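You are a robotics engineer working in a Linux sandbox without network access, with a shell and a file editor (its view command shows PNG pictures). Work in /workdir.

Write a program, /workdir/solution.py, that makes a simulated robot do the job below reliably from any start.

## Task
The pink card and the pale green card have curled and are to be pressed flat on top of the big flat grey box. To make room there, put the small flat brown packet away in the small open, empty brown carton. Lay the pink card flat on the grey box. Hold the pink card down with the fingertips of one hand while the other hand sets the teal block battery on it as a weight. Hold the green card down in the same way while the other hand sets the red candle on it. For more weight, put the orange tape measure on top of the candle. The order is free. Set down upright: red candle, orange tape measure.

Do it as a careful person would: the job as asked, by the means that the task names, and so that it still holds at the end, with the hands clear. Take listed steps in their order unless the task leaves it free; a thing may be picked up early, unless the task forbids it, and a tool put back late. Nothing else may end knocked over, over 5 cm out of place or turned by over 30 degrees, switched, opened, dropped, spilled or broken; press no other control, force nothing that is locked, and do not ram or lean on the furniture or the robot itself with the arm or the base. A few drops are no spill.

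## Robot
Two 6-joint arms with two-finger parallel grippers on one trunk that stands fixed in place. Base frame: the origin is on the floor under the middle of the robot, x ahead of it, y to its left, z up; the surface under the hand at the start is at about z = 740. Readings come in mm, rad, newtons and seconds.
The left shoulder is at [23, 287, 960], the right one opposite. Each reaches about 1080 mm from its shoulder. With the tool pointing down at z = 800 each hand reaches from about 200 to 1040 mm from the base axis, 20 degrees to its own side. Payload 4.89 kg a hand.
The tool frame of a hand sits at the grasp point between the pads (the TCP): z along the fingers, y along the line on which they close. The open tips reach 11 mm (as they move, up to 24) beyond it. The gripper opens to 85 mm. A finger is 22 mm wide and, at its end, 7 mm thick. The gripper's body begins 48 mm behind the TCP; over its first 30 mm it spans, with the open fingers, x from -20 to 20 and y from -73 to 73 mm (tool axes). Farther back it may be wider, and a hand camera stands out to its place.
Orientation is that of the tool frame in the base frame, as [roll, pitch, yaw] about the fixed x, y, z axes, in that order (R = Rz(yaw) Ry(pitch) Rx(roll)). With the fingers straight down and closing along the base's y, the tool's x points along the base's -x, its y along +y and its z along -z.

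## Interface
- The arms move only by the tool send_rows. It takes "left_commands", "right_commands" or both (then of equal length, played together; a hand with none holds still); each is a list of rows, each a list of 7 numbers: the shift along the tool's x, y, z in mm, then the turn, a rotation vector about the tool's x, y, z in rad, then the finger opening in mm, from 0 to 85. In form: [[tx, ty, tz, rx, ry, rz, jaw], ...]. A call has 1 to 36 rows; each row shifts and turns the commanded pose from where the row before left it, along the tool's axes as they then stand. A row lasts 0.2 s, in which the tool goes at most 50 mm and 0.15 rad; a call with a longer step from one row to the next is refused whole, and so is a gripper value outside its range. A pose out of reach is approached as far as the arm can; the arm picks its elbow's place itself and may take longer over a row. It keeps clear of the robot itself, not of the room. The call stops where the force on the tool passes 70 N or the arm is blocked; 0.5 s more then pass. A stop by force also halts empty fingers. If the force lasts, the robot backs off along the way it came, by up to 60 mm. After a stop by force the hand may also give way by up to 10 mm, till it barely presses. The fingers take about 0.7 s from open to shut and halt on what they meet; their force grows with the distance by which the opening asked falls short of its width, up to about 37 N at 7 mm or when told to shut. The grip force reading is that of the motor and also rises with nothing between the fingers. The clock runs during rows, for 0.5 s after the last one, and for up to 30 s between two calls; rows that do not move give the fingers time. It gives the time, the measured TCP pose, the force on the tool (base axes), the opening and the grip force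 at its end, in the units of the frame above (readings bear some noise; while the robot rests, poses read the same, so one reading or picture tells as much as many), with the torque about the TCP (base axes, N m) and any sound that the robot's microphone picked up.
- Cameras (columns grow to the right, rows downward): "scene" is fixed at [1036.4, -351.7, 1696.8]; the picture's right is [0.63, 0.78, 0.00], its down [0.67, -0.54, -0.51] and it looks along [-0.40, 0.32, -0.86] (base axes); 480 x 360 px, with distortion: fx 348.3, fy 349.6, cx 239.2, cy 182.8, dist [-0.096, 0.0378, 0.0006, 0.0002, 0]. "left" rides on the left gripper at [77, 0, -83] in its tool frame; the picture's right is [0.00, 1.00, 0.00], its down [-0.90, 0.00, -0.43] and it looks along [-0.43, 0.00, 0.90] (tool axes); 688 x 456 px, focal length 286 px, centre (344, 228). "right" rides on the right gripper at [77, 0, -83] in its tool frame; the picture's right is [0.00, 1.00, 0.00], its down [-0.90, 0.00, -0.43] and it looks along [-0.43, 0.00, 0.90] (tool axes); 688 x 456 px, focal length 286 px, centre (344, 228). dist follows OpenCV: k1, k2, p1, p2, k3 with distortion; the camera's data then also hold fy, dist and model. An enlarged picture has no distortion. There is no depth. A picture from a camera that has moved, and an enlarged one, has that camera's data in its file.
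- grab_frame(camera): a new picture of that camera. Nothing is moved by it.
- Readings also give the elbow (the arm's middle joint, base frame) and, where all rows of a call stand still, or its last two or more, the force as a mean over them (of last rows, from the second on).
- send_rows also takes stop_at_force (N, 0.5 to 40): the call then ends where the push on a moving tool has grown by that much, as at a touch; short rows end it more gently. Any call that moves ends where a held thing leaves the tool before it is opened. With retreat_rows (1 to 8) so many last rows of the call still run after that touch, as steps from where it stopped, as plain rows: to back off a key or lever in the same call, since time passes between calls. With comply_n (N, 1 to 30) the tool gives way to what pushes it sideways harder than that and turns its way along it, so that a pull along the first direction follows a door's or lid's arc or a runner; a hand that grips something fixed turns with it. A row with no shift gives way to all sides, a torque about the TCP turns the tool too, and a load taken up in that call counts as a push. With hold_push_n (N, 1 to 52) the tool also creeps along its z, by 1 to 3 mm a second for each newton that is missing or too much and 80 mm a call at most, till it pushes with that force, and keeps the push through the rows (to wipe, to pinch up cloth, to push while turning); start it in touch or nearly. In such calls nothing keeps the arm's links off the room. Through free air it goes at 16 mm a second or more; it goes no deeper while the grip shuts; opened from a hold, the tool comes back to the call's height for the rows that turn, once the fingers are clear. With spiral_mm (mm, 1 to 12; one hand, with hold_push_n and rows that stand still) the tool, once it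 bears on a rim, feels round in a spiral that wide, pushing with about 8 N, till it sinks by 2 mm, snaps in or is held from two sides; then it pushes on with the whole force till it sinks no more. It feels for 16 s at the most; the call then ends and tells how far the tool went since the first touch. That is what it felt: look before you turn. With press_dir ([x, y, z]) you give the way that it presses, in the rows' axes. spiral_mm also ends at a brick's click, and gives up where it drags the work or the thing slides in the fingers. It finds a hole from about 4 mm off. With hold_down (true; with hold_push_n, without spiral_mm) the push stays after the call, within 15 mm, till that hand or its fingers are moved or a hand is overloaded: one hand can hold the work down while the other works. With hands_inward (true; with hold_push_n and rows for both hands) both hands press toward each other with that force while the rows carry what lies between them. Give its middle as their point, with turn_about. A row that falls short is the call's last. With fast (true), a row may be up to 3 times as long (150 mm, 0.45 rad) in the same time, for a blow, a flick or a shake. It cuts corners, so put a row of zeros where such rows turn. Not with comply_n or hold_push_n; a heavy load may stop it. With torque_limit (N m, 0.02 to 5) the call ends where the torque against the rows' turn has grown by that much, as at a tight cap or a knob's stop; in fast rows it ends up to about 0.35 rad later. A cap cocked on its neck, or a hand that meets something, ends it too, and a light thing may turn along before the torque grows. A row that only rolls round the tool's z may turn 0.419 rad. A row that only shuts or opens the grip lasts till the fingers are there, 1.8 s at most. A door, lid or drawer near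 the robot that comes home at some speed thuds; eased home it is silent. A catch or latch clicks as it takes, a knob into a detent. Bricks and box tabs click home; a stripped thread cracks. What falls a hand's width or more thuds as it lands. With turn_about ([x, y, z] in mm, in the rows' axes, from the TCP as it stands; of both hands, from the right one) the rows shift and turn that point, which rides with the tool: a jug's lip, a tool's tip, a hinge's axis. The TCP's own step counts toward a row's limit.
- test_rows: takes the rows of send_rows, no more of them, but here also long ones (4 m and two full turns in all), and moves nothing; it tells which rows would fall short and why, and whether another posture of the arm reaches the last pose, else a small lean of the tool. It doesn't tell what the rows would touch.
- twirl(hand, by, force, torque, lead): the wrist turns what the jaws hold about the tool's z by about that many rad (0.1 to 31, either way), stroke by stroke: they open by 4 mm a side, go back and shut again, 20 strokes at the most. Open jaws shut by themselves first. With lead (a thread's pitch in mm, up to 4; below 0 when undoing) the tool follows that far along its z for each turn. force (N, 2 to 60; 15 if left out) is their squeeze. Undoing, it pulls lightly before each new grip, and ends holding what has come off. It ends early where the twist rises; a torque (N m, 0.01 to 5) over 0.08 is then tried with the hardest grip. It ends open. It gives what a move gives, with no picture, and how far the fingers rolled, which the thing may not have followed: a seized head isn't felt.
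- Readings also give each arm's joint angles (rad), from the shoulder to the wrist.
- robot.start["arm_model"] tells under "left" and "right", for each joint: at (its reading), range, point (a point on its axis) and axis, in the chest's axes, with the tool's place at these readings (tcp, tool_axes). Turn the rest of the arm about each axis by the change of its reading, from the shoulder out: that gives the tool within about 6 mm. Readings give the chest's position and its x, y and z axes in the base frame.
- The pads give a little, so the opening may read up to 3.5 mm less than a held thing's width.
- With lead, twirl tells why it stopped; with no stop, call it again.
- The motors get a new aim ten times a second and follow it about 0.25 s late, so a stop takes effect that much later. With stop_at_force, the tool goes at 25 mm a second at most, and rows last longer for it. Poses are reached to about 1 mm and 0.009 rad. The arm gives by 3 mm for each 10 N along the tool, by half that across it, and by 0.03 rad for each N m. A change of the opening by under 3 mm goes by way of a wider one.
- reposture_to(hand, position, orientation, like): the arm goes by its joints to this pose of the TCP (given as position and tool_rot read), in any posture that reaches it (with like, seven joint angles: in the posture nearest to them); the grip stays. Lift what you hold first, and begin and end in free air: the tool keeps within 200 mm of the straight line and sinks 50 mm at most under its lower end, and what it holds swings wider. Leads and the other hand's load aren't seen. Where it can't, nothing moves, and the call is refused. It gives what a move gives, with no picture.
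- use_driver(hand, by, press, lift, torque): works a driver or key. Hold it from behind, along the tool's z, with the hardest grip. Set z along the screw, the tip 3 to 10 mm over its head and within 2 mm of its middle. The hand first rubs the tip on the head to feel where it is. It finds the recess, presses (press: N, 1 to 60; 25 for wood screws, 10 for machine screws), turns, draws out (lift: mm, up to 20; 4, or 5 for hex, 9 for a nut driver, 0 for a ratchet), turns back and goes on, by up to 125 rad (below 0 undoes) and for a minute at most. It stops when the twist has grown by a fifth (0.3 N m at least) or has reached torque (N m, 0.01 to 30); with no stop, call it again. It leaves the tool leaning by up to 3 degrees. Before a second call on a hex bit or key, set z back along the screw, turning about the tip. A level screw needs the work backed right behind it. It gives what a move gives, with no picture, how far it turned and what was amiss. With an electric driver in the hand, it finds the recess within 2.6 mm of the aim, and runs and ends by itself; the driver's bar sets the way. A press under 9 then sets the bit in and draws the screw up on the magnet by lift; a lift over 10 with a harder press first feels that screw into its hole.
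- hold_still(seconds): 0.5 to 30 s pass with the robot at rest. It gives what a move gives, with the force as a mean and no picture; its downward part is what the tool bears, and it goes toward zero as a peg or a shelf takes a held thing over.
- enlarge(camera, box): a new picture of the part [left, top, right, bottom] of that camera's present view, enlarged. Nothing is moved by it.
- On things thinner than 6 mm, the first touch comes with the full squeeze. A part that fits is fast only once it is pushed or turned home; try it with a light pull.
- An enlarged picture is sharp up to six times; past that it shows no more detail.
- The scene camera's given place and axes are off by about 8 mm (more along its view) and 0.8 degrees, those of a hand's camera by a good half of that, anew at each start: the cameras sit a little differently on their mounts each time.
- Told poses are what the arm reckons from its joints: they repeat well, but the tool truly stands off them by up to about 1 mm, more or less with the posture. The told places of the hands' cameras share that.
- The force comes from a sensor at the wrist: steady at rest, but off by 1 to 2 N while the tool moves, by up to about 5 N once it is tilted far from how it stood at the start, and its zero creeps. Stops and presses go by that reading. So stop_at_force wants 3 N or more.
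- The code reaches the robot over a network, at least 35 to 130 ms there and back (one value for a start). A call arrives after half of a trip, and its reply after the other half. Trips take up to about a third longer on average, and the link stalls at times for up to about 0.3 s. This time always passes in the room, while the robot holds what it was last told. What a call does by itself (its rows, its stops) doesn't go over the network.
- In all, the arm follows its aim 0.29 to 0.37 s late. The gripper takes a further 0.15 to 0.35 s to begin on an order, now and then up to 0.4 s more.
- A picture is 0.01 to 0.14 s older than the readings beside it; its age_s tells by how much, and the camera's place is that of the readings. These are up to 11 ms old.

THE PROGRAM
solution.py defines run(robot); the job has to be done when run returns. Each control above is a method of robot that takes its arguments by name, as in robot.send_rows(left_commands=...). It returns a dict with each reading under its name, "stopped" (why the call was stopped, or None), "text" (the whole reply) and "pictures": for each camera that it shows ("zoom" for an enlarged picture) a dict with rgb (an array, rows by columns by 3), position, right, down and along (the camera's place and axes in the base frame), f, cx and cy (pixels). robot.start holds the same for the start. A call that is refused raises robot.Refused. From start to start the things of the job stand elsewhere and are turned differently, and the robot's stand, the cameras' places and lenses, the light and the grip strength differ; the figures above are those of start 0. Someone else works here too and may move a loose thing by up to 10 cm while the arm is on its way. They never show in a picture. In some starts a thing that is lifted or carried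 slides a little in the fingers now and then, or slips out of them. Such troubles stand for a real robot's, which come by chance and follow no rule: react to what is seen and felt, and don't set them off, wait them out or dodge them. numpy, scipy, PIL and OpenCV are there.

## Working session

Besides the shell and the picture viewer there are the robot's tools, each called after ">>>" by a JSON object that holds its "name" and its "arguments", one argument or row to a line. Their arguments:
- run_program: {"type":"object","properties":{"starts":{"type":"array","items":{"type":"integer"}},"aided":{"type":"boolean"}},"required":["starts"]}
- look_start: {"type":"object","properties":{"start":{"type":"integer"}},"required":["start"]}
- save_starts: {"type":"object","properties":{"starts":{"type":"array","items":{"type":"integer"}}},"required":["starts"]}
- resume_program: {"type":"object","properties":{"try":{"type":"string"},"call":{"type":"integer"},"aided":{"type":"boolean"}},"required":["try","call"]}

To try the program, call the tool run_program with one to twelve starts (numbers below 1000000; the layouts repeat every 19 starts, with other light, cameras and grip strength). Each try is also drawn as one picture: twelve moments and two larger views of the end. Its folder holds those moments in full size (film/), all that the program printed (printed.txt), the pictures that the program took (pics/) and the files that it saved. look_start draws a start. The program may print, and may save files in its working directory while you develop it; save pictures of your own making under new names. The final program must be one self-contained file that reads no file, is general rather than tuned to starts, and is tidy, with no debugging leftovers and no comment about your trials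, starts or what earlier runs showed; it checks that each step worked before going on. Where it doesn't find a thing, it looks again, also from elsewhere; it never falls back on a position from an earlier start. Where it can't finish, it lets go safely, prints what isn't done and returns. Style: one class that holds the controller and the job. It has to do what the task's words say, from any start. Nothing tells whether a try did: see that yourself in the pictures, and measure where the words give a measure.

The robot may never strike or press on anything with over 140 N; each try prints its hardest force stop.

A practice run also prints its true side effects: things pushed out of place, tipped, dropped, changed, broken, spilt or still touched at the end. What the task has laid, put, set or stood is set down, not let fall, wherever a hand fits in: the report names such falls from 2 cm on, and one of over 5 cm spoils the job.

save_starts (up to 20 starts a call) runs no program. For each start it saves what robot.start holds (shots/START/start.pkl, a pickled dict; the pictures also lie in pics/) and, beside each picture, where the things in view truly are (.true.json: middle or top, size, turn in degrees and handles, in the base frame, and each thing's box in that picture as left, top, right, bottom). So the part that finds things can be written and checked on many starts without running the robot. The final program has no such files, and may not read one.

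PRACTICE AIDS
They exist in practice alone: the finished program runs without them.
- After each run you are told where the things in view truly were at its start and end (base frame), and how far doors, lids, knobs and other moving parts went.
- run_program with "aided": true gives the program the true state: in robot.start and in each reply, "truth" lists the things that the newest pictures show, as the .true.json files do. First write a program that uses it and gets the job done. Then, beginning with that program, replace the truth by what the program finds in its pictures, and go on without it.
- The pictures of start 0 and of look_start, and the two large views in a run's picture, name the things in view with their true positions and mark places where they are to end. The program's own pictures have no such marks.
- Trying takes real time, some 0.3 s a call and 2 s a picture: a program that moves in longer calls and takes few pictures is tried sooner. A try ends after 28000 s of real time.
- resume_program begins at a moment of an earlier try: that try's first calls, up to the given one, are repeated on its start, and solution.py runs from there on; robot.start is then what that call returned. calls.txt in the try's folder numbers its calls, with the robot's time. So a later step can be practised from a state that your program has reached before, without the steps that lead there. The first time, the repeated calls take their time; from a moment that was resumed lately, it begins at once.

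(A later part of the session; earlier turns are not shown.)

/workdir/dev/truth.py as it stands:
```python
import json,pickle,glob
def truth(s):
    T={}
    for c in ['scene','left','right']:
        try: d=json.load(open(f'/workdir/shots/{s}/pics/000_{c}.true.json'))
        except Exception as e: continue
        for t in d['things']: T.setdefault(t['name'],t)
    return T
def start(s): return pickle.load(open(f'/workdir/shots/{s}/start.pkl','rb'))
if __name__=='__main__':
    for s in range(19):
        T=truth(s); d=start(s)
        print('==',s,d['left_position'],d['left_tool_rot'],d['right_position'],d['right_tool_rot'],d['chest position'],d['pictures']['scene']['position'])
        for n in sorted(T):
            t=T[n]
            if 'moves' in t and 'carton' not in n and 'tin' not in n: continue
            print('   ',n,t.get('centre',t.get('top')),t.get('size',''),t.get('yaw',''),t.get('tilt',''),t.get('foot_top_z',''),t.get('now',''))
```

```bash
cd /workdir && sed -n 860,1420p dev/core.py
```

```text
            self.balance(view["hand"], [view])
        self.centre = np.array([450.0, np.mean([self.tool(hand)[1, 3] for hand in SIDE])])
        if self.locate("pink card", views):
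            self.centre = self.at["pink card"][:2, 3] + (0, 100)

    def survey(self):
        """Calibrates the cameras, finds everything and maps the clutter."""
        if self.clutter is None:
            self.get_bearings()
        self.understand(self.look_round())

    def understand(self, views):
        for hand in SIDE:
            self.balance(hand, [view for view in views if view["hand"] == hand])
        self.calibrate(views)
        self.at, self.box = {}, None
        for name in THINGS.keys() - (self.done & {"packet"}):
            self.locate(name, views)
        on_top = [self.at[name][:2, 3] for name in ("green card", "packet") if name in self.at]
        near, reach = (on_top[0], 170) if on_top else (self.centre + (250, 0), 350)
        self.box, box_score = self.rectangle(views, BOX, BOX_TOP, near, reach, deg(np.arange(0, 180, 1.5)))
        self.carton, carton_score = self.find_carton(views)
        self.build_map(self.point_cloud(views))
        if min(box_score, carton_score) < 0.35:
            raise RuntimeError("the box or the carton cannot be made out")

    # ---------------------------------------------------------------- looking again

    def glance(self):
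        return [self.snap(hand) for hand in SIDE]

    def watch(self, point, hand=None, busy=None, unlike=(), distance=230.0):
        """Aims a free hand's camera at a point, from another side than the views in unlike; returns the hand.

        With busy, the postures that the other arm is about to take, that arm is left alone.
        """
        yaw, tilt, far = combinations(deg(np.arange(0, 360, 30)), deg([-45, -25, 0, 25, 45]), [1.0, 1.5])
        poses = shift(*point) @ pointing(yaw, tilt) @ shift(-50, 0, -CAMERA[2] - far * distance)
        rays = place(poses, [CAMERA])[:, 0] - point
        sight = np.full((len(rays), 5, 4), 15.0)
        sight[..., :3] = point + np.linspace(0.3, 0.9, 5)[:, None] * rays[:, None]
        rays /= norm(rays, axis=1)[:, None]
        penalty = far - rays[:, 2] + 2.0 * (np.min(self.room(sight), (0, 2)) < 0)
        for view in unlike:
            earlier = view["pose"][:3, 3] - point
            penalty += 2 * np.exp(-norm(rays - earlier / norm(earlier), axis=1) / 0.4)
        others = None
        if busy is not None:
            others = self.balls(OTHER[hand], np.asarray(busy)).reshape(-1, 4)
            penalty += 2.0 * (ball_distance(sight, others).min(1) < 0)
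        options = [(*option, eye) for eye in ([hand] if hand else SIDE) if not self.held[eye]
                   for option in self.rate(eye, poses[None], 85.0, penalty, others=others, spare=20.0)[:3]]
        for _, _, q, eye in sorted(options, key=lambda option: option[0]):
            if busy is None or self.route(eye, q[0]) is not None:
                self.jaw[eye] = 85.0
                self.travel(eye, q[0], alone=busy is not None)
                return eye
        return None

    def find(self, name):
        """Looks where a thing was last seen, then from other sides and farther off, then everywhere.

        Returns the views that it was found in.
        """
        views = []
        for distance in (230.0, 330.0, 400.0) if name in self.at else ():
            hand = self.watch(self.at[name][:3, 3], unlike=views, distance=distance)
            views += [self.snap(hand)] if hand else self.glance()
            if self.track(name, views):
                return views
        if not any(self.held.values()):
            views = self.look_round()
            if self.locate(name, views):
                return views
            self.at.pop(name, None)
        raise RuntimeError(f"the {name} cannot be found")

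    def confirm(self, *names):
        """Corrects the poses of things from where the cameras stand, or else looks for them."""
        views = self.glance()
        for name in names:
            if name not in self.at or not self.track(name, views):
                self.find(name)

    def settle(self, look):
        """Looks, and looks again for as long as something is seen to move; returns how far things have moved."""
        def layout():
            return np.array([pose[:2, 3] for pose in (self.box, self.carton, *self.at.values())])

        first = latest = layout()
        for _ in range(8):
            look()
            earlier, latest = latest, layout()
            if norm(latest - earlier, axis=1).max() < 5:
                break
            self.reading.update(self.robot.hold_still(seconds=0.6))
        return norm(latest - first, axis=1).max()

    def refit(self, pose, size, views):
        """The rim of the carton or the top of the box, measured anew; it has jumped only if that is plain."""
        yaw, middle = np.arctan2(pose[1, 0], pose[0, 0]), pose[:3, 3]
        near, fits = self.rectangle(views, size, middle[2], middle, 8, yaw + deg(np.arange(-3, 4)))
        far, best = self.rectangle(views, size, middle[2], middle, 110, yaw + deg(np.arange(-30, 31, 2)))
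        if best > max(fits + 0.12, 0.55):
            return far
        return near if fits > 0.55 else pose

    def check_grasp(self, hand, views):
        """Corrects where the held thing sits between the fingers, if it has plainly slid or swung."""
        (name, grasp), tool, best = self.held[hand], self.tool(hand), 0.8
        for slide, swing in ((0.1, 0), (10, 0), (10, 0.15)):
            pose, scores = self.fit(name, views, tool @ inv(grasp), (slide, 0, slide, 0, swing, 0), tool[:3, :3])
            if scores and np.mean(scores) > best + 0.04:
                best, self.held[hand] = np.mean(scores), (name, inv(pose) @ tool)

    # ---------------------------------------------------------------- choosing grips and landings

    def raised_end(self):
        """Which way along the pink card its higher end lies."""
        return 1.0 if self.at["pink card"][2, 0] > 0 else -1.0

    def grips(self, name):
        """Ways to grip a thing: tool poses in its frame, the widths gripped, and costs."""
        size = np.array(THINGS[name]["size"], float)
        if name == "pink card":
            raised = self.raised_end()
            corner, slant, roll = combinations([-1, 1], deg(np.arange(0, 81, 5)), [-1, 1])
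            tips = shift(raised * (size[0] / 2 - 12), corner * (size[1] / 2 - 11), 1.5)
            axes = pointing(np.pi / 2 * (1 + raised) + raised * corner * slant, deg(91)) @ turn(2, roll * np.pi / 2)
            return tips @ axes @ shift(z=-fingertip(0)), np.zeros(len(roll)), 0.3 * np.abs(slant - 0.5)
        tilts = [-50, -40, -30, 30, 35, 40, 50] if name == "packet" else np.arange(-60, 61, 7.5)
        yaws = np.arange(0, 360, {"candle": 10, "packet": 180}.get(name, 90))
        yaw, tilt, higher = combinations(deg(yaws), deg(tilts), [4, 14, 22] if size[2] > 30 else [0])
        across = (np.abs(np.cos(yaw)) > 0.5) | (name == "candle")
        width, depth = np.where(across, size[1], size[0]), min(size[2] / 2, 12)
        height = np.maximum(3 + depth * np.cos(tilt) + FINGER_HALF_WIDTH * np.abs(np.sin(tilt)) - size[2] / 2, higher)
        along = -30 * np.sign(tilt) * np.cos(yaw) * (name == "packet")
        poses = shift(along, 0, height) @ pointing(yaw, tilt) @ shift(z=depth - fingertip(width))
        return poses, width, 0.5 * np.abs(tilt) + 0.5 * ~across + (higher / 22) ** 2 / 2

    def opening(self, width):
        """How wide the fingers stand as they come to a thing or leave it."""
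        return min(width + 25.0 / self.daring, 85.0) if width else 25.0

    def pick_ways(self, name):
        """For each grip, the tool's poses before the thing, on it, and with it lifted."""
        grip = self.at[name] @ self.grips(name)[0]
        return np.array([grip @ shift(z=-way_in(name)), grip, shift(z=55.0) @ grip])

    def choose_pick(self, name, plan_put):
        """The hand, grip and postures that serve best both for picking a thing up and for putting it down."""
        grasps, widths, penalty = self.grips(name)
        ways, options = self.pick_ways(name), []
        for hand, width in product(SIDE, np.unique(widths)):
            rated = self.rate(hand, ways, self.opening(width), np.where(widths == width, penalty, np.inf),
                              things=self.without(name), touch=not width)
            options += [(*option, hand) for option in rated]
        best, puts = (np.inf, None), {}
        for cost, option, q, hand in sorted(options, key=lambda option: option[0]):
            if cost + min(puts.values(), default=0) / 2 > best[0] - 0.3 and best[1]:
                break
            key = (hand, q[0, 4] > 0, widths[option], *inv(grasps[option])[:3, 2:].round(2).ravel())
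            if key not in puts:
                puts[key] = plan_put(hand, grasps[option], widths[option], q[-1])[0]
            if cost + puts[key] < best[0]:
                best = (cost + puts[key], (hand, option, q))
        if best[1] is None:
            raise RuntimeError(f"there is no clear way to move the {name}")
        return best[1]

    @staticmethod
    def put_ways(targets, grasp, lift, way_out):
        """For each target pose of a thing, the tool's poses over it, on the way down, at it and drawn back."""
        down = targets @ grasp
        return np.array([shift(z=lift) @ down, shift(z=lift / 2) @ down, down, down @ shift(z=-way_out)])

    def carton_ways(self, grasp):
        """The packet is too long to lie across the carton and the hand too wide for the other way: it leans."""
        yaw, slope, lean, along = combinations(deg([-90, 90]), deg([48, 53, 58]), deg(np.arange(-24, 25, 8)), [-24, 0, 24])
        targets = shift(along) @ turn(1, lean) @ turn(2, yaw) @ shift(2) @ turn(1, slope) @ turn(2, np.pi * (grasp[0, 3] > 0))
        lowest = place(targets, corners("packet"))[..., 2].min(1)
        targets = self.carton @ shift(z=WALL - CARTON[2] - lowest) @ targets
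        return self.put_ways(targets, grasp, 125.0, 90.0), 2 * np.abs(slope - deg(53)) + np.abs(lean) + np.abs(along) / 200

    def card_ways(self, grasp):
        """For each free place on the box: over it, far edge down, the near edge let down, and drawn back."""
        x, y, yaw, pitch = combinations(np.arange(-90, 91, 30), np.arange(-60, 61, 30), deg(np.arange(0, 360, 15)), deg([25, 33]))
        local = shift(x, y, 0.5) @ turn(2, yaw)
        size = np.array(THINGS["pink card"]["size"])
        outline = place(local, np.c_[np.transpose(combinations(*[np.linspace(-0.5, 0.5, 5)] * 2)) * size[:2], np.zeros(25)])
        margin = (BOX[:2] / 2 - np.abs(outline[..., :2])).min((1, 2))
        for name, pose in self.without("pink card").items():
            margin = np.minimum(margin, box_distance(place(self.box, outline), pose, THINGS[name]["size"]).min(1))
        flat = self.box @ local @ grasp
        penalty = np.exp(-margin / 15) + 2 * (pitch - pitch.min()) + (self.box @ local)[:, 0, 3] / 600
        best = np.argsort(np.where(margin > 10, penalty, np.inf).reshape(35, -1), axis=0)[2:]
        np.put_along_axis(penalty.reshape(35, -1), best, np.inf, 0)
        up, reach = np.sign(grasp[2, 1]), place(inv(grasp), corners("pink card"))[:, 2].max()
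        tilted = flat @ shift(z=reach) @ turn(0, up * pitch) @ shift(z=-reach)
        lowest = place(tilted @ inv(grasp), corners("pink card"))[..., 2].min(1)
        tilted = shift(z=BOX_TOP + 1.5 - lowest) @ tilted
        tips = flat @ shift(z=fingertip(0))
        tips[:, 2, 3] = BOX_TOP + 8
        steep = turn(0, up * deg(50)) @ shift(0, up * 10, -fingertip(20))
        clear = tips @ shift(z=-32) @ steep
        ways = np.array([shift(z=45.0) @ tilted, tilted, tips @ steep, clear, shift(z=60.0) @ clear])
        return ways, np.where(margin > 10, penalty, np.inf)

    def stack_ways(self, name, grasp, base, along=0.0):
        """Ways to stand a thing upright on another, turned any way, this far along it from its middle."""
        high = THINGS[name]["size"][2]
        spot = self.at[base] @ shift(along, 0, (THINGS[base]["size"][2] + high) / 2)
        return self.put_ways(spot @ turn(2, deg(np.arange(0, 360, 15))), grasp, 45.0, way_in(name)), 0.0

    def press_ways(self, card, end):
        """Ways to set the shut fingertips on one end of a card: over it, and just short of it."""
        yaw, tilt, across = combinations(deg(np.arange(0, 360, 10)), deg([-60, -50, -40, -30, 30, 40]), [-24, 0, 24])
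        spot = self.at[card] @ shift(end * (THINGS[card]["size"][0] / 2 - 16), across, 0.5)
        touch = spot @ pointing(yaw, tilt) @ shift(-FINGER_HALF_WIDTH * np.sign(tilt), 0, -fingertip(0))
        return np.array([shift(z=50.0) @ touch, shift(z=6.0) @ touch]), 0.3 * np.abs(tilt) + np.abs(across) / 60

    def plan_put(self, name, ways, hand, grasp, width, after=None, others=None):
        """The best of the ways to put a thing down: its cost, option and postures."""
        poses, penalty = ways(grasp)
        gap = self.opening(width) if width else 20.0
        rated = self.rate(hand, poses, gap, penalty, after, things=self.without(name), others=others)
        return rated[0] if rated else (np.inf, None, None)

    def plan_weighting(self, name, hand, grasp, width, after=None):
        """The best way for one hand to hold a card down and the other to set a weight on it.

        Returns the cost, the end that is held, the holding hand's option and postures, and the other's postures.
        """
        card, best = BASES[name], (np.inf,)
        for end in (-1, 1):
            poses, _ = self.stack_ways(name, grasp, card, -12.0 * end)
            puts = self.rate(hand, poses, self.opening(width), 0.0, after, things=self.without(name))
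            if not puts:
                continue
            presses, penalty = self.press_ways(card, end)
            holds = self.rate(OTHER[hand], presses, 0.0, penalty, things={**self.at, name: poses[2, 0] @ inv(grasp)})
            if not holds:
                continue
            holding = self.balls(OTHER[hand], np.array([q[-1] for _, _, q in holds[:250]]), 0.0)[:, 7:-PADS]
            for cost, _, q in puts[:10]:
                working = self.balls(hand, q[[0, 2, 3]], self.opening(width))[:, 7:-PADS].reshape(-1, 4)
                apart = ball_distance(holding, working).min(1)
                total = np.where(apart > 20, cost + np.array([hold[0] for hold in holds[:250]]) + 2 * np.exp((12 - apart) / 14), np.inf)
                if total.min() < best[0]:
                    best = (total.min(), end, *holds[total.argmin()][1:], q)
        return best

    # ---------------------------------------------------------------- handling things

    def approach(self, choose, ways, look, alone=False):
        """Goes to where the best way begins and looks, till what is seen no longer shifts that way much.

        Returns the hand, the option and its corrected poses.
        """
        for _ in range(4):
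            hand, option, q = choose()
            if option is None:
                raise RuntimeError(f"the {hand} hand has no clear way to do its part")
            self.travel(hand, q[0], then=q, alone=alone)
            moved = self.settle(partial(look, hand, q))
            poses = ways()[:, option]
            off = inv(self.tool(hand)) @ poses[0]
            if moved < 10 and norm(off[:3, 3]) < 16 and np.trace(off[:3, :3]) > 2.95:
                self.reach(hand, poses[0], 10.0)
                return hand, option, poses
        raise RuntimeError("things do not stay where they were seen")

    def take(self, name, plan_put, look=None):
        """Picks a thing up, unless it is in a hand already; returns that hand."""
        for hand, load in self.held.items():
            if load and load[0] == name:
                return hand

        def choose():
            hand, option, q = self.choose_pick(name, plan_put)
            self.jaw[hand] = self.opening(self.grips(name)[1][option])
            return hand, option, q

        if name not in self.at:
            self.find(name)
        hand, option, (before, grip, lifted) = self.approach(
            choose, lambda: self.pick_ways(name), look or (lambda *_: self.confirm(name)))
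        width = self.grips(name)[1][option]
        stopped = self.line(hand, grip, 5.0, stop_at_force=7)
        if not stopped:
            self.set_jaw(hand, width - 15)
        if stopped or not self.gripping(hand) or abs(self.gap(hand) - width + 1) > 5:
            self.set_jaw(hand, self.opening(width))
            self.line(hand, before)
            raise RuntimeError(f"the {name} was not gripped ({stopped or 'the fingers closed on something else'})")
        self.done.discard(name)
        self.origin[name] = self.at.pop(name)
        self.held[hand] = (name, inv(self.origin[name]) @ self.tool(hand))
        self.reach(hand, lifted, 12.0)
        return hand

    def touch_down(self, hand, goal, early=12.0, late=8.0):
        """Lowers the tool till it feels a surface about where the goal is; returns how high above it, or None."""
        stopped = self.line(hand, shift(z=early) @ goal, 5.0, stop_at_force=6)
        stopped = stopped or self.line(hand, shift(z=-late) @ goal, 1.5, stop_at_force=4)
        return self.tool(hand)[2, 3] - goal[2, 3] if stopped else None

    def release(self, hand, opening):
        name, grasp = self.held[hand]
        self.at[name], self.held[hand] = self.tool(hand) @ inv(grasp), None
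        self.set_jaw(hand, opening)

    def set_down(self, hand, poses):
        """Lowers the held thing till it stands, lets go and draws back."""
        over, _, down, back = poses
        name = self.held[hand][0]
        height = self.touch_down(hand, down)
        if height is None or height > 22:
            self.line(hand, over)
            raise RuntimeError(f"the {name} met {'nothing' if height is None else 'something'} on its way down")
        self.release(hand, self.opening(self.gap(hand)))
        self.at[name] = down @ inv(self.tool(hand)) @ self.at[name]
        self.reach(hand, shift(z=max(height, 0)) @ back, 12.0)

    def carry(self, hand, ways, look, others=None):
        """Brings the held thing over the best place for it; returns the poses that lead on from there."""
        name = self.held[hand][0]

        def choose():
            width = self.gap(hand) if self.jaw[hand] else 0.0
            return hand, *self.plan_put(name, ways, hand, self.held[hand][1], width, others=others)[1:]

        return self.approach(choose, lambda: ways(self.held[hand][1])[0], look, alone=others is not None)[2]

    def hold_down(self, hand, touch):
        """Presses the fingertips on what lies under them and keeps that push."""
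        height = self.touch_down(hand, touch, early=8.0)
        if height is None or abs(height) > 7:
            raise RuntimeError("the fingertips did not come down on the card")
        self.send({hand: np.array([self.tool(hand)] * 6)}, hold_push_n=7, hold_down=True,
                  press_dir=(-self.tool(hand)[2, :3]).tolist())

    def put_back(self, hand):
        """Sets the held thing down where it came from or, failing that, on whatever lies under it."""
        def ways(grasp):
            return self.put_ways(self.origin[name][None], grasp, 55.0, way_in(name)), 0.0

        name = self.held[hand][0]
        self.attempt(lambda: self.set_down(hand, self.carry(hand, ways, lambda *_: None)))
        if self.held[hand]:
            start = self.tool(hand)
            self.line(hand, shift(z=TABLE - start[2, 3]) @ start, 5.0, stop_at_force=5)
            self.release(hand, 85.0)
            self.line(hand, shift(z=100.0) @ self.tool(hand))

    # ---------------------------------------------------------------- the job

    def stow_packet(self):
        """Leans the packet in the carton, and sees that the carton stands round it."""
        def look(hand, _):
            self.carton = self.refit(self.carton, CARTON - WALL, [self.snap(hand)])

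        hand = self.take("packet", partial(self.plan_put, "packet", self.carton_ways))
        self.set_down(hand, self.carry(hand, self.carton_ways, look))
        look(hand, None)
        if box_distance(self.at["packet"][:3, 3], self.carton @ shift(z=-CARTON[2] / 2), CARTON) > -15:
            raise RuntimeError("the packet is not in the carton")
        del self.at["packet"]

    def lay_card(self):
        """Pinches the pink card by its raised end and lets it down on the box, far edge first."""
        name, views = "pink card", []

        def study():
            views[:] = self.find(name)[-3:]
            hand = self.watch(self.at[name][:3, 3], unlike=views, distance=200.0)
            views.extend([self.snap(hand)] if hand else [])
            self.track(name, views)

        def look_at_card(hand, q):
            known = self.at[name]
            self.watch(known[:3, 3], OTHER[hand], busy=q, unlike=views)
            views.append(self.snap(OTHER[hand]))
            if self.track(name, views[-1:]) and norm(self.at[name][:2, 3] - known[:2, 3]) < 10:
                self.track(name, views)
            elif not self.track(name, views) or norm(self.at[name][:2, 3] - known[:2, 3]) > 5:
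                study()

        def look_at_box(hand, q):
            self.watch(self.box[:3, 3], OTHER[hand], busy=q, distance=280.0)
            seen = [self.snap(OTHER[hand])]
            self.box = self.refit(self.box, BOX, seen)
            self.check_grasp(hand, seen)
            if "green card" in self.at:
                self.track("green card", seen)

        if name in self.at or not any(self.held.values()):
            study()
        hand = self.take(name, partial(self.plan_put, name, self.card_ways), look_at_card)
        _, tilted, lowered, clear, away = self.carry(hand, self.card_ways, look_at_box)
        self.line(hand, tilted, 4.0, stop_at_force=4)
        self.release(hand, 20.0)
        for pose in (lowered, clear):
            self.line(hand, pose, 4.0, stop_at_force=6)
        self.at[name] = shift(*self.at[name][:2, 3], BOX_TOP + 0.5) @ turn(2, np.arctan2(*self.at[name][1::-1, 0]))
        self.reach(hand, away)
        self.find(name)

    def weight_card(self, name):
        """One hand holds a card down at one end while the other sets a weight on it."""
        card, plan = BASES[name], []

        def choose():
            plan[:] = self.plan_weighting(name, hand, self.held[hand][1], self.gap(hand))
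            self.jaw[holder] = 0.0
            return (holder, *plan[2:4]) if plan[0] < np.inf else (holder, None, None)

        def look(*_):
            self.check_grasp(hand, [self.snap(hand)])

        if card not in self.at:
            self.find(card)
        hand = self.take(name, partial(self.plan_weighting, name))
        holder = OTHER[hand]
        self.find(card)
        _, _, (over, near) = self.approach(choose, lambda: self.press_ways(card, plan[1])[0],
                                           lambda *_: self.track(card, self.glance()))
        pressed = self.at[card]
        try:
            self.hold_down(holder, shift(z=-6.0) @ near)
            self.set_down(hand, self.carry(hand, lambda grasp: self.stack_ways(name, grasp, card, -12.0 * plan[1]),
                                           look, self.balls(holder)))
        finally:
            self.line(holder, shift(z=15.0) @ near, 8.0)
        self.confirm(name, card)
        if norm(self.at[card][:2, 3] - pressed[:2, 3]) > 15:
            raise RuntimeError(f"the {card} was not under the fingertips")

    def top_candle(self):
        """Stands the tape measure on the candle, while the other hand's camera looks on."""
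        name = "tape measure"

        def ways(grasp):
            return self.stack_ways(name, grasp, "candle")

        def look(hand, q):
            self.watch(self.at["candle"][:3, 3] + (0, 0, 50), OTHER[hand], busy=q)
            views = self.glance()
            self.check_grasp(hand, views)
            if not self.track("candle", views):
                self.find("candle")
            if not self.in_place("candle"):
                raise RuntimeError("the candle no longer stands on the green card")

        hand = self.take(name, partial(self.plan_put, name, ways))
        self.set_down(hand, self.carry(hand, ways, look))
        self.confirm(name)

    def in_place(self, name):
        """Whether a thing was brought to its place in the way asked and was last seen there."""
        if name not in self.done or name not in self.at:
            return name == "packet" and name in self.done
        pose, base = self.at[name], BASES.get(name)
        if base is None:
            outline = place(pose, corners(name))
            return np.abs(outline[:, 2] - BOX_TOP).max() < 5 and all(self.on_box(point, -15) for point in outline)
        if not self.in_place(base):
            return False
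        offset, under = place(inv(self.at[base]), [pose[:3, 3]])[0], np.array(THINGS[base]["size"]) / 2
        return (pose[2, 2] > 0.95 and abs(offset[2] - under[2] - THINGS[name]["size"][2] / 2) < 6
                and (np.abs(offset[:2]) < under[:2] - 14).all())

    def inspect(self):
        """Draws the hands back and looks at everything on the box."""
        for hand in SIDE:
            self.make_way(hand)
        self.watch(self.box[:3, 3], distance=300.0)
        self.confirm(*[name for name in self.at if self.in_place(name)])

    def attempt(self, step):
        """Runs a step; tells whether it came to its end."""
        try:
            step()
        except (RuntimeError, self.robot.Refused) as trouble:
            print(trouble)
            return False
        return True

    def let_go(self, keep=None):
        """Puts back whatever the hands hold, but for one thing."""
        for hand, load in self.held.items():
            if load and load[0] != keep:
                self.put_back(hand)

    def work_on(self, name, step, tries):
        """One try at a step. Each failure makes the next try start from farther back and accept less room."""
        self.daring = 1 + 0.6 * min(tries, 2)
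        self.let_go(keep=name if tries < 2 else None)
        if tries == 3:
            self.survey()
        elif tries and name in self.at:
            self.find(name)
        step()
        self.done.add(name)

    def do_job(self):
        steps = {"packet": self.stow_packet, "pink card": self.lay_card, "battery": partial(self.weight_card, "battery"),
                 "candle": partial(self.weight_card, "candle"), "tape measure": self.top_candle}
        tries, inspected = dict.fromkeys(steps, 0), False
        surveyed = any(self.attempt(self.survey) for _ in range(3))
        while surveyed:
            due = [name for name in steps if not self.in_place(name) and tries[name] < TRIES
                   and (BASES.get(name) not in steps or self.in_place(BASES[name]))]
            if due:
                self.attempt(partial(self.work_on, due[0], steps[due[0]], tries[due[0]]))
                tries[due[0]] += 1
            elif inspected:
                break
            else:
                self.attempt(self.let_go)
                self.attempt(self.inspect)
            inspected = not due
        for hand in SIDE if surveyed else ():
            self.attempt(partial(self.make_way, hand))
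        missing = [name for name in steps if not self.in_place(name)]
        print("Not in place: " + ", ".join(missing) if missing else "The job is done.")


def run(robot):
    CardPresser(robot).do_job()
```

```bash
cd /workdir && ls dev && cat dev/t6.py && cat dev/ed.py && cat dev/st.py && cat dev/tail.py && cat dev/all.sh && cat dev/build.sh
```

```text
C0.pkl
C1.pkl
C9.pkl
M1.pkl
M11.pkl
M13.pkl
M14.pkl
M16.pkl
M8.pkl
P11.pkl
P13.pkl
P14.pkl
P8.pkl
V11.pkl
V13.pkl
V14.pkl
V8.pkl
a.png
all.sh
b.png
best.py
build.sh
cal.py
col.py
core.py
e1.py
ed.py
explore2.py
fake.py
hands0.png
hands1.png
hands2.png
hands3.png
mkraw.py
o1.txt
o2.txt
off.py
probe.py
raw_005_start0.pkl
raw_005_start9.pkl
raw_006_start1.pkl
raw_006_start11.pkl
raw_006_start13.pkl
raw_006_start2.pkl
raw_006_start3.pkl
raw_006_start4.pkl
raw_006_start5.pkl
raw_006_start8.pkl
rect.py
scenes0.png
scenes1.png
self.pkl
sheet.py
sol_v0.py
st.py
st1.py
st2.py
st3.py
st4.py
t1.py
t2.py
t3.py
t4.py
t5.py
t6.py
tail.py
truth.py
why.py
from off import *
import re,collections
out,lim=pickle.load(open('../runs/007_start2/probe.pkl','rb')); print(lim['left'])
c=CardPresser(R0(2)); OK=[];B=[]; why=collections.Counter()
for Q,t in out:
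    m=re.search(r'\(row (\d+): ([^;]*); short by ([\d.]+) mm and ([\d.]+)',t)
    if not m:
        why[t[:30]]+=1
        if t.startswith('every'): OK+=list(Q[10:])
        continue
    k=int(m[1])-1; why[m[2]]+=1; OK+=list(Q[10:k])
    if 'body' in m[2] and k>0:
        T=c.links('left',Q[k-1:k+1])[-1]; d=norm(T[1,:3,3]-T[0,:3,3]); f=np.clip(1-float(m[3])/d,0,1); B.append(Q[k-1]+f*(Q[k]-Q[k-1]))
print(why); OK=np.array(OK); B=np.array(B); pickle.dump((OK,B),open('self.pkl','wb'))
G=dict(base=range(0,2),sh=range(2,5),up=range(5,10),elb=range(10,12),fore=range(12,19),w1=range(19,22),w2=range(22,24),w3=range(24,27),body=range(27,30),cam=range(30,32),fing=range(32,60))
def gaps(Q):
    b=c.balls('left',Q,85.); D=norm(b[:,:,None,:3]-b[:,None,:,:3],axis=-1)-b[:,:,None,3]-b[:,None,:,3]; r={}
    for a in ('fore','w1','w2','w3','body','cam','fing'):
        for o in ('base','sh','up','elb','fore','w1'):
            if (a,o) in (('fore','up'),('fore','elb'),('fore','fore'),('fore','w1'),('w1','fore'),('w1','w1'),('w2','w1'),('w2','fore'),('w3','w1')): continue
            r[a+'-'+o]=D[:,G[a]][:,:,G[o]].min((1,2))
        for i,(m,z) in enumerate(STAND): r[a+'-stand%d'%i]=(box_distance(b[:,G[a],:3],shift(*m),z)-b[:,G[a],3]).min(1)
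    return r
go=[gaps(OK[i:i+2000]) for i in range(0,len(OK),2000)]; go={k:np.concatenate([g[k] for g in go]) for k in go[0]}; gb=gaps(B)
K=list(gb); M=np.array([gb[k]-np.percentile(go[k],0.01) for k in K]); who=M.argmin(0)
for i,k in enumerate(K):
    if go[k].min()<70: print(k,'okmin %.0f'%go[k].min(),(who==i).sum(),np.percentile(gb[k][who==i],[0,25,50,75,90,100]).round() if (who==i).any() else '')
print(len(B))
for i,k in enumerate(K):
    if go[k].min()>=70 and (who==i).any(): print(k,'okmin %.0f'%go[k].min(),(who==i).sum(),np.percentile(gb[k][who==i],[0,25,50,75,90,100]).round())
R=np.array([[-0.986,-0.309,2.525,0.695,0.805,1.721],[0.475,-0.319,2.649,0.681,-1.344,-1.538],[0.038,-0.326,2.393,1.382,1.606,1.573],[-1.271,-0.243,2.508,0.869,0.909,1.67],[-1.295,0.108,2.738,1.363,0.691,1.71]])
g=gaps(R)
for j in range(5): print(sorted([(round(g[k][j]),k) for k in K])[:5])
im=np.full((500,1500,3),255,np.uint8)
for j,(a,b) in enumerate(((1,2),(3,2),(0,2))):
    for Q,col,r in ((OK[::3],(200,200,200),1),(B,(0,0,255),2),(R,(255,0,0),4)):
        for q in Q: cv2.circle(im,(int(500*j+(250+q[a]*300 if a==1 else 120+q[a]*100 if a==3 else 330+q[a]*200)),int(480-(q[b]-1.4)*320)),r,col,-1)
cv2.imwrite('a.png',im)
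class Ed:
    def __init__(s,p='/workdir/dev/core.py'): s.p=p; s.s=open(p).read()
    def rep(s,a,b):
        assert s.s.count(a)==1,(a,s.s.count(a)); s.s=s.s.replace(a,b)
    def between(s,a,b,new):
        assert s.s.count(a)==1,(a,s.s.count(a)); i=s.s.index(a); j=s.s.index(b,i+1); s.s=s.s[:i]+new+s.s[j:]
    def method(s,name,new):
        import re
        m=re.search(r'(    @staticmethod\n)?    def %s\(.*?\n\n(?=    (def |@|# ---)|\ndef run)'%name,s.s,re.S); s.s=s.s[:m.start()]+new.strip('\n')+('\n\n' if new.strip() else '')+s.s[m.end():]
    def save(s): open(s.p,'w').write(s.s); compile(s.s,s.p,'exec')
from off import *
def restore(d,n=None):
    s=int(d.split('start')[-1]); c=CardPresser(R0(s))
    f=min(glob.glob(d+'/state*.pkl'),key=lambda f:int(f.split('state')[-1][:-4])); D=pickle.load(open(f,'rb')); H=D.pop('heights'); c.__dict__.update(D)
    c.clutter=MAP_CELL*ndimage.distance_transform_edt(np.arange(MAP_SHAPE[2])>=H[...,None]); c.H=H
    return c
def why(c,hand,pose,gap,things=None,touch=False):
    out=[]
    for f in (1,-1):
        q=c.solve(hand,pose,f)
        if not np.isfinite(q).all(): out.append('unreach'); continue
        low,high=c.limits[hand].T
        b=c.balls(hand,q,gap); m=b[7:-PADS if touch else None]; cl,kn=c.room(m,things)
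        size=np.clip(m[:,3],4,45); t1=(size/8-cl)/(6+size/3); t2=(np.minimum(.75*size-4.5,10)-kn)/(.6+size/4)
        out.append('q%s slack %.2f risk %.2f clutter#%d %.0f@%s known#%d %.0f@%s'%(q,np.minimum(q-low,high-q).min(),c.risk(hand,q[None],gap,things,touch=touch)[0],t1.argmax()+7-ARM,cl[t1.argmax()],m[t1.argmax()].round(),t2.argmax()+7-ARM,kn[t2.argmax()],m[t2.argmax()].round()))
    return out
def explain(c,hand,ways,gap,things,top=3,touch=False):
    for f in (1,-1):
        q=c.solve(hand,ways,f); low,high=c.limits[hand].T
        ok=np.flatnonzero(np.isfinite(q).all((0,2))&(np.minimum(q-low,high-q).min((0,2))>0.05))
        if not len(ok): print(hand,f,'none in reach'); continue
        r=np.array([c.risk(hand,s[ok],gap,things,touch=touch) for s in q])
        for j in np.argsort(r.max(0))[:top]:
            i=ok[j]; k=r[:,j].argmax(); z=ways[k,i][:3,2]
            print(hand,f,i,'t%.0f y%.0f'%(np.degrees(np.arccos(min(1,-z[2]))),np.degrees(np.arctan2(z[1],z[0]))),'cu' if ways[k,i][2,0]>0 else '  ','step',k,why(c,hand,ways[k,i],gap,things,touch)[f<0])
def drawmap(c,f):
    im=cv2.applyColorMap(np.clip(c.H.astype(int)*5,0,255).astype(np.uint8),cv2.COLORMAP_TURBO); im=cv2.resize(im,None,fx=4,fy=4,interpolation=cv2.INTER_NEAREST)
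    for p,z in c.solids(c.at):
        P=place(p,np.array(list(product((-.5,.5),repeat=3)))*z)[:,:2]; P=((P-MAP_ORIGIN[:2])/2+2)[:,::-1]
        cv2.polylines(im,[cv2.convexHull(P.astype(np.int32))],True,(255,255,255),1)
    cv2.imwrite(f,im[::-1,::-1])


# ---- development logging
import time as _time, pickle as _pickle, traceback as _tb
np.set_printoptions(precision=2, suppress=True, linewidth=200)
_NAMES = {'packet': 'flat packet', 'pink card': 'index card', 'green card': 'green index card', 'battery': 'teal nine volt battery', 'candle': 'red pillar candle', 'tape measure': 'orange tape measure'}
_LOG = open('log.txt', 'w')
_STATE = dict(depth=0, calls=0, truth={})


def _fmt(a):
    if isinstance(a, np.ndarray) and a.shape == (4, 4):
        return '<%s y%.0f z%s>' % (a[:3, 3].round(1).tolist(), np.degrees(np.arctan2(a[1, 0], a[0, 0])), a[:3, 2].round(2).tolist())
    if isinstance(a, np.ndarray): return str(a) if a.size <= 6 else 'A'
    if isinstance(a, (float, np.floating)): return '%.2f' % a
    if isinstance(a, (list, tuple)): return '[' + ','.join(_fmt(x) for x in a[:8]) + ']' if not (a and isinstance(a[0], dict)) else '%dv' % len(a)
    if isinstance(a, dict) or callable(a): return '.'
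    return str(a)


def _log(c, *a):
    print('%6.1f #%-3d %s%s' % (c.reading['time'], _STATE['calls'], ' ' * _STATE['depth'], ' '.join(map(str, a))), file=_LOG, flush=True)


def _wrap(name, after=None, quiet=False):
    inner = getattr(CardPresser, name)

    def outer(c, *a, **k):
        if not quiet: _log(c, name, *[_fmt(x) for x in a])
        _STATE['depth'] += 1
        try: r = inner(c, *a, **k)
        except Exception as ex:
            if not getattr(ex, 'told', 0): _log(c, '!!', name, repr(ex), '' if isinstance(ex, RuntimeError) else _tb.format_exc()); ex.told = 1
            raise
        finally: _STATE['depth'] -= 1
        if after: _log(c, '=' + name, after(c, a, r))
        return r
    setattr(CardPresser, name, outer)


def _true(n):
    t = _STATE['truth'].get(_NAMES.get(n))
    return ' TRUE %s y%s t%s' % (t.get('centre'), t.get('yaw'), t.get('tilt')) if t else ''


def _hand(c, h): return '%s %s gap %.1f F%s' % (h, _fmt(c.tool(h)), c.gap(h), c.reading[h + '_force'])


def _dump(c, a, r):
    _pickle.dump({k: v for k, v in c.__dict__.items() if k not in ('robot', 'reading', 'clutter')} | dict(heights=(c.clutter == 0).sum(2).astype(np.uint8)), open('state%d.pkl' % _STATE['calls'], 'wb'))
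    return ' '.join(n + _fmt(p) for n, p in c.at.items()) + ' box' + _fmt(c.box) + ' carton' + _fmt(c.carton)


for _n in ('stow_packet', 'lay_card', 'weight_card', 'top_candle', 'take', 'carry', 'find', 'make_way', 'look_round', 'put_back', 'slide_card', 'inspect', 'work_on'):
    if hasattr(CardPresser, _n): _wrap(_n)
_wrap('understand', _dump)
_wrap('settle', lambda c, a, r: _fmt(r), True)
_wrap('travel', lambda c, a, r: _hand(c, a[0]) + ' q%s' % c.joints(a[0]), True)
_wrap('watch', lambda c, a, r: r, True)
_wrap('track', lambda c, a, r: '%s %s %s' % (a[0], r, _fmt(c.at.get(a[0]))) + _true(a[0]) + ' ' + _STATE.get('scores', ''), True)
_wrap('check_grasp', lambda c, a, r: _fmt(c.tool(a[0]) @ inv(c.held[a[0]][1])) + _true(c.held[a[0]][0]) + ' ' + _STATE.get('scores', ''), True)
_wrap('refit', lambda c, a, r: _fmt(r), True)
_wrap('set_jaw', lambda c, a, r: '%s ' % _fmt(a[1]) + _hand(c, a[0]), True)
_wrap('touch_down', lambda c, a, r: _fmt(r) + ' ' + _hand(c, a[0]), True)
_wrap('hold_down', lambda c, a, r: _hand(c, a[0]), True)
_fit = CardPresser.fit


def _fit2(c, *a, **k):
    r = _fit(c, *a, **k); _STATE['scores'] = _fmt(r[1]); return r


CardPresser.fit = _fit2


class _Spy:
    def __init__(s, robot): s.r = robot; s.start = robot.start; s.Refused = robot.Refused

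    def __getattr__(s, name):
        def call(**k):
            _STATE['calls'] += 1
            r = getattr(s.r, name)(**k)
            t = r.get('truth') or []
            for x in (t['things'] if isinstance(t, dict) else t): _STATE['truth'][x['name']] = x
            if r.get('stopped') or 'sound' in r.get('text', '').lower() or 'thud' in r.get('text', ''): _log(s.c, '  stop:', r.get('stopped'), '|', [l for l in r['text'].split('\n') if 'sound' in l.lower() or 'thud' in l])
            if name != 'grab_frame': print(_STATE['calls'], name, {a: b for a, b in k.items() if 'commands' not in a}, r['text'].replace('\n', ' '), file=_TEXT, flush=True)
            return r
        return call


_TEXT = open('texts.txt', 'w')


def run(robot):
    spy = _Spy(robot); spy.c = c = CardPresser(spy)
    try: c.do_job()
    except Exception: print(_tb.format_exc())
    _log(c, 'end cpu', _time.process_time())
cd /workdir/dev; export OMP_NUM_THREADS=1
(python3 fake.py 0 1 2 3 4 5 6 7 8 9 > o1.txt 2>&1 & SRC=11 python3 fake.py 10 11 12 13 14 15 16 17 18 > o2.txt 2>&1; wait; cat o1.txt o2.txt)
cd /workdir/dev; if [ "$1" = final ]; then cp core.py ../solution.py; else cat core.py tail.py > ../solution.py; fi
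```

```bash
cd /workdir && cat dev/fake.py && cat dev/off.py && ls runs
```

```text
from off import *
import traceback
def room_points(src=16):
    M=pickle.load(open(f'/workdir/dev/M{src}.pkl','rb')); P=M['P']; P=P[P[:,2]>780]
    K=[(M['box']@shift(z=-45),BOX,26),(M['box'],(270,230,50),20)]+[(p,THINGS[n]['size'],26) for n,p in M['at'].items() if n!='pink card']
    for p,z,m in K: P=P[box_distance(P,p,z)>m]
    return P-true_poses(src)['pink card'][:3,3]*(1,1,0)
ROOM=None
class Fake:
    class Refused(Exception): pass
    def __init__(s,n):
        s.start=start(n%19); s.q={h:np.delete(s.start[h+'_joint angles'],2) for h in SIDE}; s.jaw={h:85. for h in SIDE}; s.t=0; s.c=None
        s.log=[]; s.worst=(999,); s.arms=(999,)
        cx,cy=true_poses(n)['pink card'][:2,3]
        s.obs=[(n_,shift(cx+x,cy+y,740+z[2]/2)@turn(2,deg(a)),z) for n_,x,y,z,a in [('tower',192,-512,(180,416,377),-89),('monitor',535,-145,(385,60,380),-87),('sewing',166,696,(400,126,305),-86),('tin',16,0,(88,88,103),0)]]
    def reply(s,stopped=None):
        r={'stopped':stopped}
        for h in SIDE:
            T=CardPresser.links(h,s.q[h])[-1]; r[h+'_position']=T[:3,3]; r[h+'_tool_rot']=Rotation.from_matrix(T[:3,:3]).as_euler('xyz')
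            r[h+'_joint angles']=np.insert(s.q[h],2,0); r[h+'_finger_gap']=s.gap(h)
        return r
    def gap(s,h):
        j=s.jaw[h]
        return j+14.5 if round(j,3) in (45,11,21,30) else 2.3 if j==0 else j
    def check(s):
        B={h:s.c.balls(h,s.q[h],s.gap(h))[7:] for h in SIDE}
        for h in SIDE:
            for n,p,z in s.obs:
                d=(box_distance(B[h][:,:3],p,z)-B[h][:,3])
                if n=='tin': d=d+10
                b=B[h][d.argmin()]; s.worst=min(s.worst,(round(d.min()),n,h,int(d.argmin())+7,round(s.t))+((b[:3].round().tolist(),round(float(s.c.room(b[None])[0][0])) if s.c.clutter is not None else 0,[f.name for f in traceback.extract_stack()[3:-3]][-4:]) if d.min()<8 else ()))
        d=ball_distance(B['left'],B['right']).min()
        if d<s.arms[0]: s.arms=(round(d),round(s.t),[f.name for f in traceback.extract_stack()[3:-4]][-4:] if d<8 else '')
    def send_rows(s,left_commands=None,right_commands=None,**o):
        for h,R in (('left',left_commands),('right',right_commands)):
            if R is None: continue
            T=CardPresser.links(h,s.q[h])[-1]; assert len(R)<=36
            for r in R:
                r=np.array(r); assert norm(r[:3])<=50 and norm(r[3:6])<=.15,r
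                T=T@screw(r[:6]); s.jaw[h]=r[6]
                Q=np.array([CardPresser.solve(h,T,f) for f in (1,-1)]); d=np.nan_to_num(np.abs(Q-s.q[h]).max(1),nan=99)
                if d.min()>.5: print('  JUMP',h,d,s.q[h]); return s.reply('short')
                s.q[h]=Q[d.argmin()]; s.t+=max(.2,norm(r[:3])/25 if 'stop_at_force' in o else 0); s.check()
        s.t+=.6; return s.reply()
    def hold_still(s,seconds): s.t+=seconds; return s.reply()
    def reposture_to(s,hand,position,orientation,like):
        s.q[hand]=np.delete(like,2); s.t+=2; s.log.append('REPOSTURE'); return s.reply()
class Dry(CardPresser):
    def survey(s):
        global ROOM
        if ROOM is None: ROOM=room_points(int(__import__("os").environ.get("SRC",16)))
        s.robot.c=s
        if s.clutter is not None: s.robot.log.append('RESURVEY'); s.look_round(); return
        T=true_poses(s.n); s.box=T.pop('box'); s.carton=T.pop('carton'); s.at=T; s.centre=T['pink card'][:2,3]+(0,100)
        P=ROOM+T['pink card'][:3,3]*(1,1,0); cells=(P-MAP_ORIGIN)/MAP_CELL
        s.snap=lambda h:{'pose':s.tool(h)@CAM}
        s.look_round()
        s.build_map(P[((cells>(1,1,5))&(cells<np.subtract(MAP_SHAPE,(1,1,8)))).all(1)])
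    def track(s,name,views): return True
    def refit(s,pose,*a): return pose
    def check_grasp(s,*a): pass
    def touch_down(s,hand,goal,**k): s.line(hand,goal,4,stop_at_force=4); return 0.
    def approach(s,choose,ways,look,alone=False):
        def ch():
            r=choose()
            if r[1] is not None:
                T=s.links(r[0],r[2][1])[-1]; z=T[:3,2]
                s.robot.log.append('%s(t%.0f y%.0f%s%s)'%(r[0][0].upper(),np.degrees(np.arccos(min(1,-z[2]))),np.degrees(np.arctan2(z[1],z[0])) if z[2]>-.999 else 0,' F' if r[2][0,4]<0 else '',' cu' if T[2,0]>.1 else ''))
            return r
        return super().approach(ch,ways,look,alone)
def go(n,cls=Dry):
    r=Fake(n); c=cls(r); c.n=n; t=time.time()
    try: c.do_job()
    except Exception: traceback.print_exc()
    print(n,'cpu %.0f rt %.0f'%(time.time()-t,r.t),r.worst,r.arms,' '.join(r.log),flush=True)
    return c
if __name__=='__main__':
    for n in sys.argv[1:]: go(int(n))
import sys,time,glob,json,pickle; sys.path[:0]=['/workdir','/workdir/dev']
import numpy as np,cv2
import core as S
from core import *
from truth import truth,start
np.set_printoptions(precision=2,suppress=True,linewidth=200)
NAMES={'packet':'flat packet','pink card':'index card','green card':'green index card','battery':'teal nine volt battery','candle':'red pillar candle','tape measure':'orange tape measure'}
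def load(p):
    d=json.load(open(p+'.json')); d={k:np.array(v) if isinstance(v,list) else v for k,v in d.items()}
    d['rgb']=cv2.imread(p+'.png')[:,:,::-1].copy(); return d
class R0:
    def __init__(s,n): s.start=start(n%19)
CAM=np.eye(4); CAM[:3]=np.array([[0,1,0],[-.9026,0,-.4306],[-.4306,0,.9026],[77.6,.4,-83]]).T
def set_tool(c,h,T,gap=85):
    c.reading[h+'_position']=T[:3,3].copy(); c.reading[h+'_tool_rot']=Rotation.from_matrix(T[:3,:3]).as_euler('xyz')
    q=c.solve(h,T); q=q if np.isfinite(q).all() else c.solve(h,T,-1)
    c.reading[h+'_joint angles']=np.insert(q,2,0); c.reading[h+'_finger_gap']=gap
def toolof(p):
    T=np.eye(4); T[:3]=np.stack([p[k] for k in ('right','down','along','position')],1); return T@inv(CAM)
def files(d): return [f[:-4] for f in sorted(glob.glob(d+'/pics/*.png')) if 'scene' not in f and 'zoom' not in f]
def survey_views(c,d,first=2):
    F=files(d)[first:first+20]; V=[]
    for a in range(0,20,2):
        P={f.split('_')[-1]:load(f) for f in F[a:a+2]}
        for h,p in P.items(): set_tool(c,h,toolof(p))
        V+=[c.as_view(h,p) for h,p in P.items()]
    return V
def true_poses(s):
    T=truth(s%19); out={}
    for n,m in NAMES.items():
        t=T[m]; out[n]=shift(*t['centre'])@turn(2,deg(t['yaw']+(90 if n=='tape measure' else 0)))
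    out['pink card']=out['pink card']@turn(1,deg(7)); out['green card'][2,3]=830.5; out['battery'][2,3]=748.5
    t=T['box of napkin rings']; out['box']=shift(*t['centre'][:2],830)@turn(2,deg(t['yaw']))
    p=out['pink card'][:3,3]; out['carton']=shift(p[0]+125,p[1]-260,840)@turn(2,np.pi/2)
    return out
def err(P,Q,sym=180):
    a=np.degrees(np.arctan2(P[1,0],P[0,0])-np.arctan2(Q[1,0],Q[0,0]))
    return '%s %.0f'%((P[:3,3]-Q[:3,3]).round(0).astype(int).tolist(),(a+90)%180-90)
def report(c,s):
    T=true_poses(s); A=dict(c.at,box=c.box,carton=c.carton)
    print(s,' | '.join(n[:5]+' '+(err(A[n],T[n]) if A.get(n) is not None else 'MISSING') for n in T), 'tilt',A['pink card'][:3,2] if 'pink card' in A else '')
002_start0
003_start11
003_start13
003_start14
003_start8
004_start1
004_start13
004_start16
005_start0
005_start1
005_start9
006_start1
006_start11
006_start13
006_start2
006_start3
006_start4
006_start5
006_start8
007_start2
```

```bash
cd /workdir/dev && sed -i "s/('w3','w1')): continue/('w3','w1'),('w1','elb')): continue/" t6.py && python3 t6.py; cat probe.py
```

```text
[[-2.97  2.97]
 [-1.66  1.95]
 [ 0.03  2.86]
 [-1.15  4.76]
 [-2.97  2.97]
 [-3.05  3.05]]
Counter({'every row is in reach': 669, "the arm would meet the robot's body": 231})
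fore-sh okmin 47 1 [50. 50. 50. 50. 50. 50.]
w1-base okmin 41 1 [46. 46. 46. 46. 46. 46.]
w1-sh okmin 35 1 [37. 37. 37. 37. 37. 37.]
w1-up okmin 54 1 [53. 53. 53. 53. 53. 53.]
w2-sh okmin 23 6 [23. 23. 24. 26. 26. 27.]
w2-up okmin 24 7 [27. 29. 29. 30. 30. 30.]
w3-base okmin 38 1 [38. 38. 38. 38. 38. 38.]
w3-sh okmin 13 32 [14. 17. 20. 22. 24. 24.]
w3-up okmin 15 20 [11. 16. 18. 19. 19. 26.]
w3-fore okmin 31 0 
w3-stand0 okmin 6 0 
body-base okmin 60 8 [58. 63. 65. 69. 70. 70.]
body-sh okmin 18 7 [17. 20. 23. 27. 30. 32.]
body-up okmin 23 2 [23. 26. 30. 33. 35. 37.]
body-fore okmin 22 2 [22. 23. 23. 24. 25. 25.]
body-w1 okmin 41 1 [51. 51. 51. 51. 51. 51.]
body-stand0 okmin 7 3 [ 1.  6. 11. 17. 21. 23.]
body-stand1 okmin 26 0 
cam-base okmin 30 3 [18. 22. 27. 31. 33. 34.]
cam-sh okmin 5 8 [ 5. 13. 16. 17. 21. 22.]
cam-up okmin -1 3 [-2.  5. 12. 13. 13. 13.]
cam-fore okmin 11 2 [23. 23. 23. 24. 24. 24.]
cam-w1 okmin 6 0 
cam-stand0 okmin 1 2 [10. 11. 12. 13. 13. 14.]
cam-stand1 okmin 22 0 
fing-base okmin 7 3 [ 7. 12. 17. 19. 20. 21.]
fing-sh okmin 8 59 [ 5. 16. 23. 27. 34. 39.]
fing-up okmin -7 15 [-7.  1.  5. 15. 23. 25.]
fing-elb okmin 57 0 
fing-fore okmin -9 3 [-9. -7. -5. -4. -3. -3.]
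fing-w1 okmin 37 0 
fing-stand0 okmin -3 24 [-10.   2.   4.   6.   7.   7.]
fing-stand1 okmin -18 0 
231
fore-stand1 okmin 83 1 [89. 89. 89. 89. 89. 89.]
w2-base okmin 78 3 [84. 84. 85. 86. 86. 87.]
w2-elb okmin 245 12 [246. 250. 269. 271. 274. 274.]
[(30, 'body-sh'), (38, 'fing-sh'), (46, 'w3-sh'), (53, 'body-up'), (68, 'w3-up')]
[(22, 'w3-sh'), (55, 'w3-up'), (65, 'w2-sh'), (77, 'w2-up'), (88, 'body-w1')]
[(27, 'fing-sh'), (70, 'fing-up'), (78, 'body-w1'), (84, 'body-sh'), (90, 'fing-base')]
[(35, 'body-sh'), (38, 'fing-sh'), (60, 'w3-sh'), (63, 'body-up'), (71, 'fing-up')]
[(26, 'body-sh'), (31, 'w3-sh'), (55, 'w2-up'), (56, 'fing-sh'), (56, 'w1-sh')]


import pickle
def run(robot):
    c = CardPresser(robot); rng = np.random.default_rng(1); out = []
    c.move_both({'left': np.array([-0.1, -0.1, 1.4, 1.3, 1.57, 0]), 'right': np.array([-1.0, -0.1, 1.2, 1.1, 1.57, 0])})
    for flip in (1, -1):
        if flip < 0:
            q = np.array([-0.1, -0.1, 1.3, 0.6, -1.2, 0]); pose = c.links('left', q)[-1]
            r = robot.reposture_to(hand='left', position=pose[:3, 3].tolist(), like=np.insert(q, 2, 0).tolist(), orientation=Rotation.from_matrix(pose[:3, :3]).as_euler('xyz').tolist())
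            c.reading.update(r); print(r['text'][:400])
        for k in range(450):
            g = rng.uniform([-1.4, -0.7, 1.9, -0.4 if flip > 0 else -1.1, 0.3, -3], [0.7, 0.6, 2.85, 3.6 if flip > 0 else 2.5, 2.4, 3]); g[4] *= flip
            Q = c.joints('left') + np.linspace(0, 1, 37)[1:, None] ** 0.7 * (g - c.joints('left'))
            try: t = robot.test_rows(left_commands=c.rows('left', c.links('left', Q)[-1]).tolist())['text']
            except robot.Refused as ex: t = 'REFUSED ' + str(ex)
            out.append((Q, t))
        pickle.dump((out, c.limits), open('probe.pkl', 'wb'))
    print(out[0][1], out[1][1])
```

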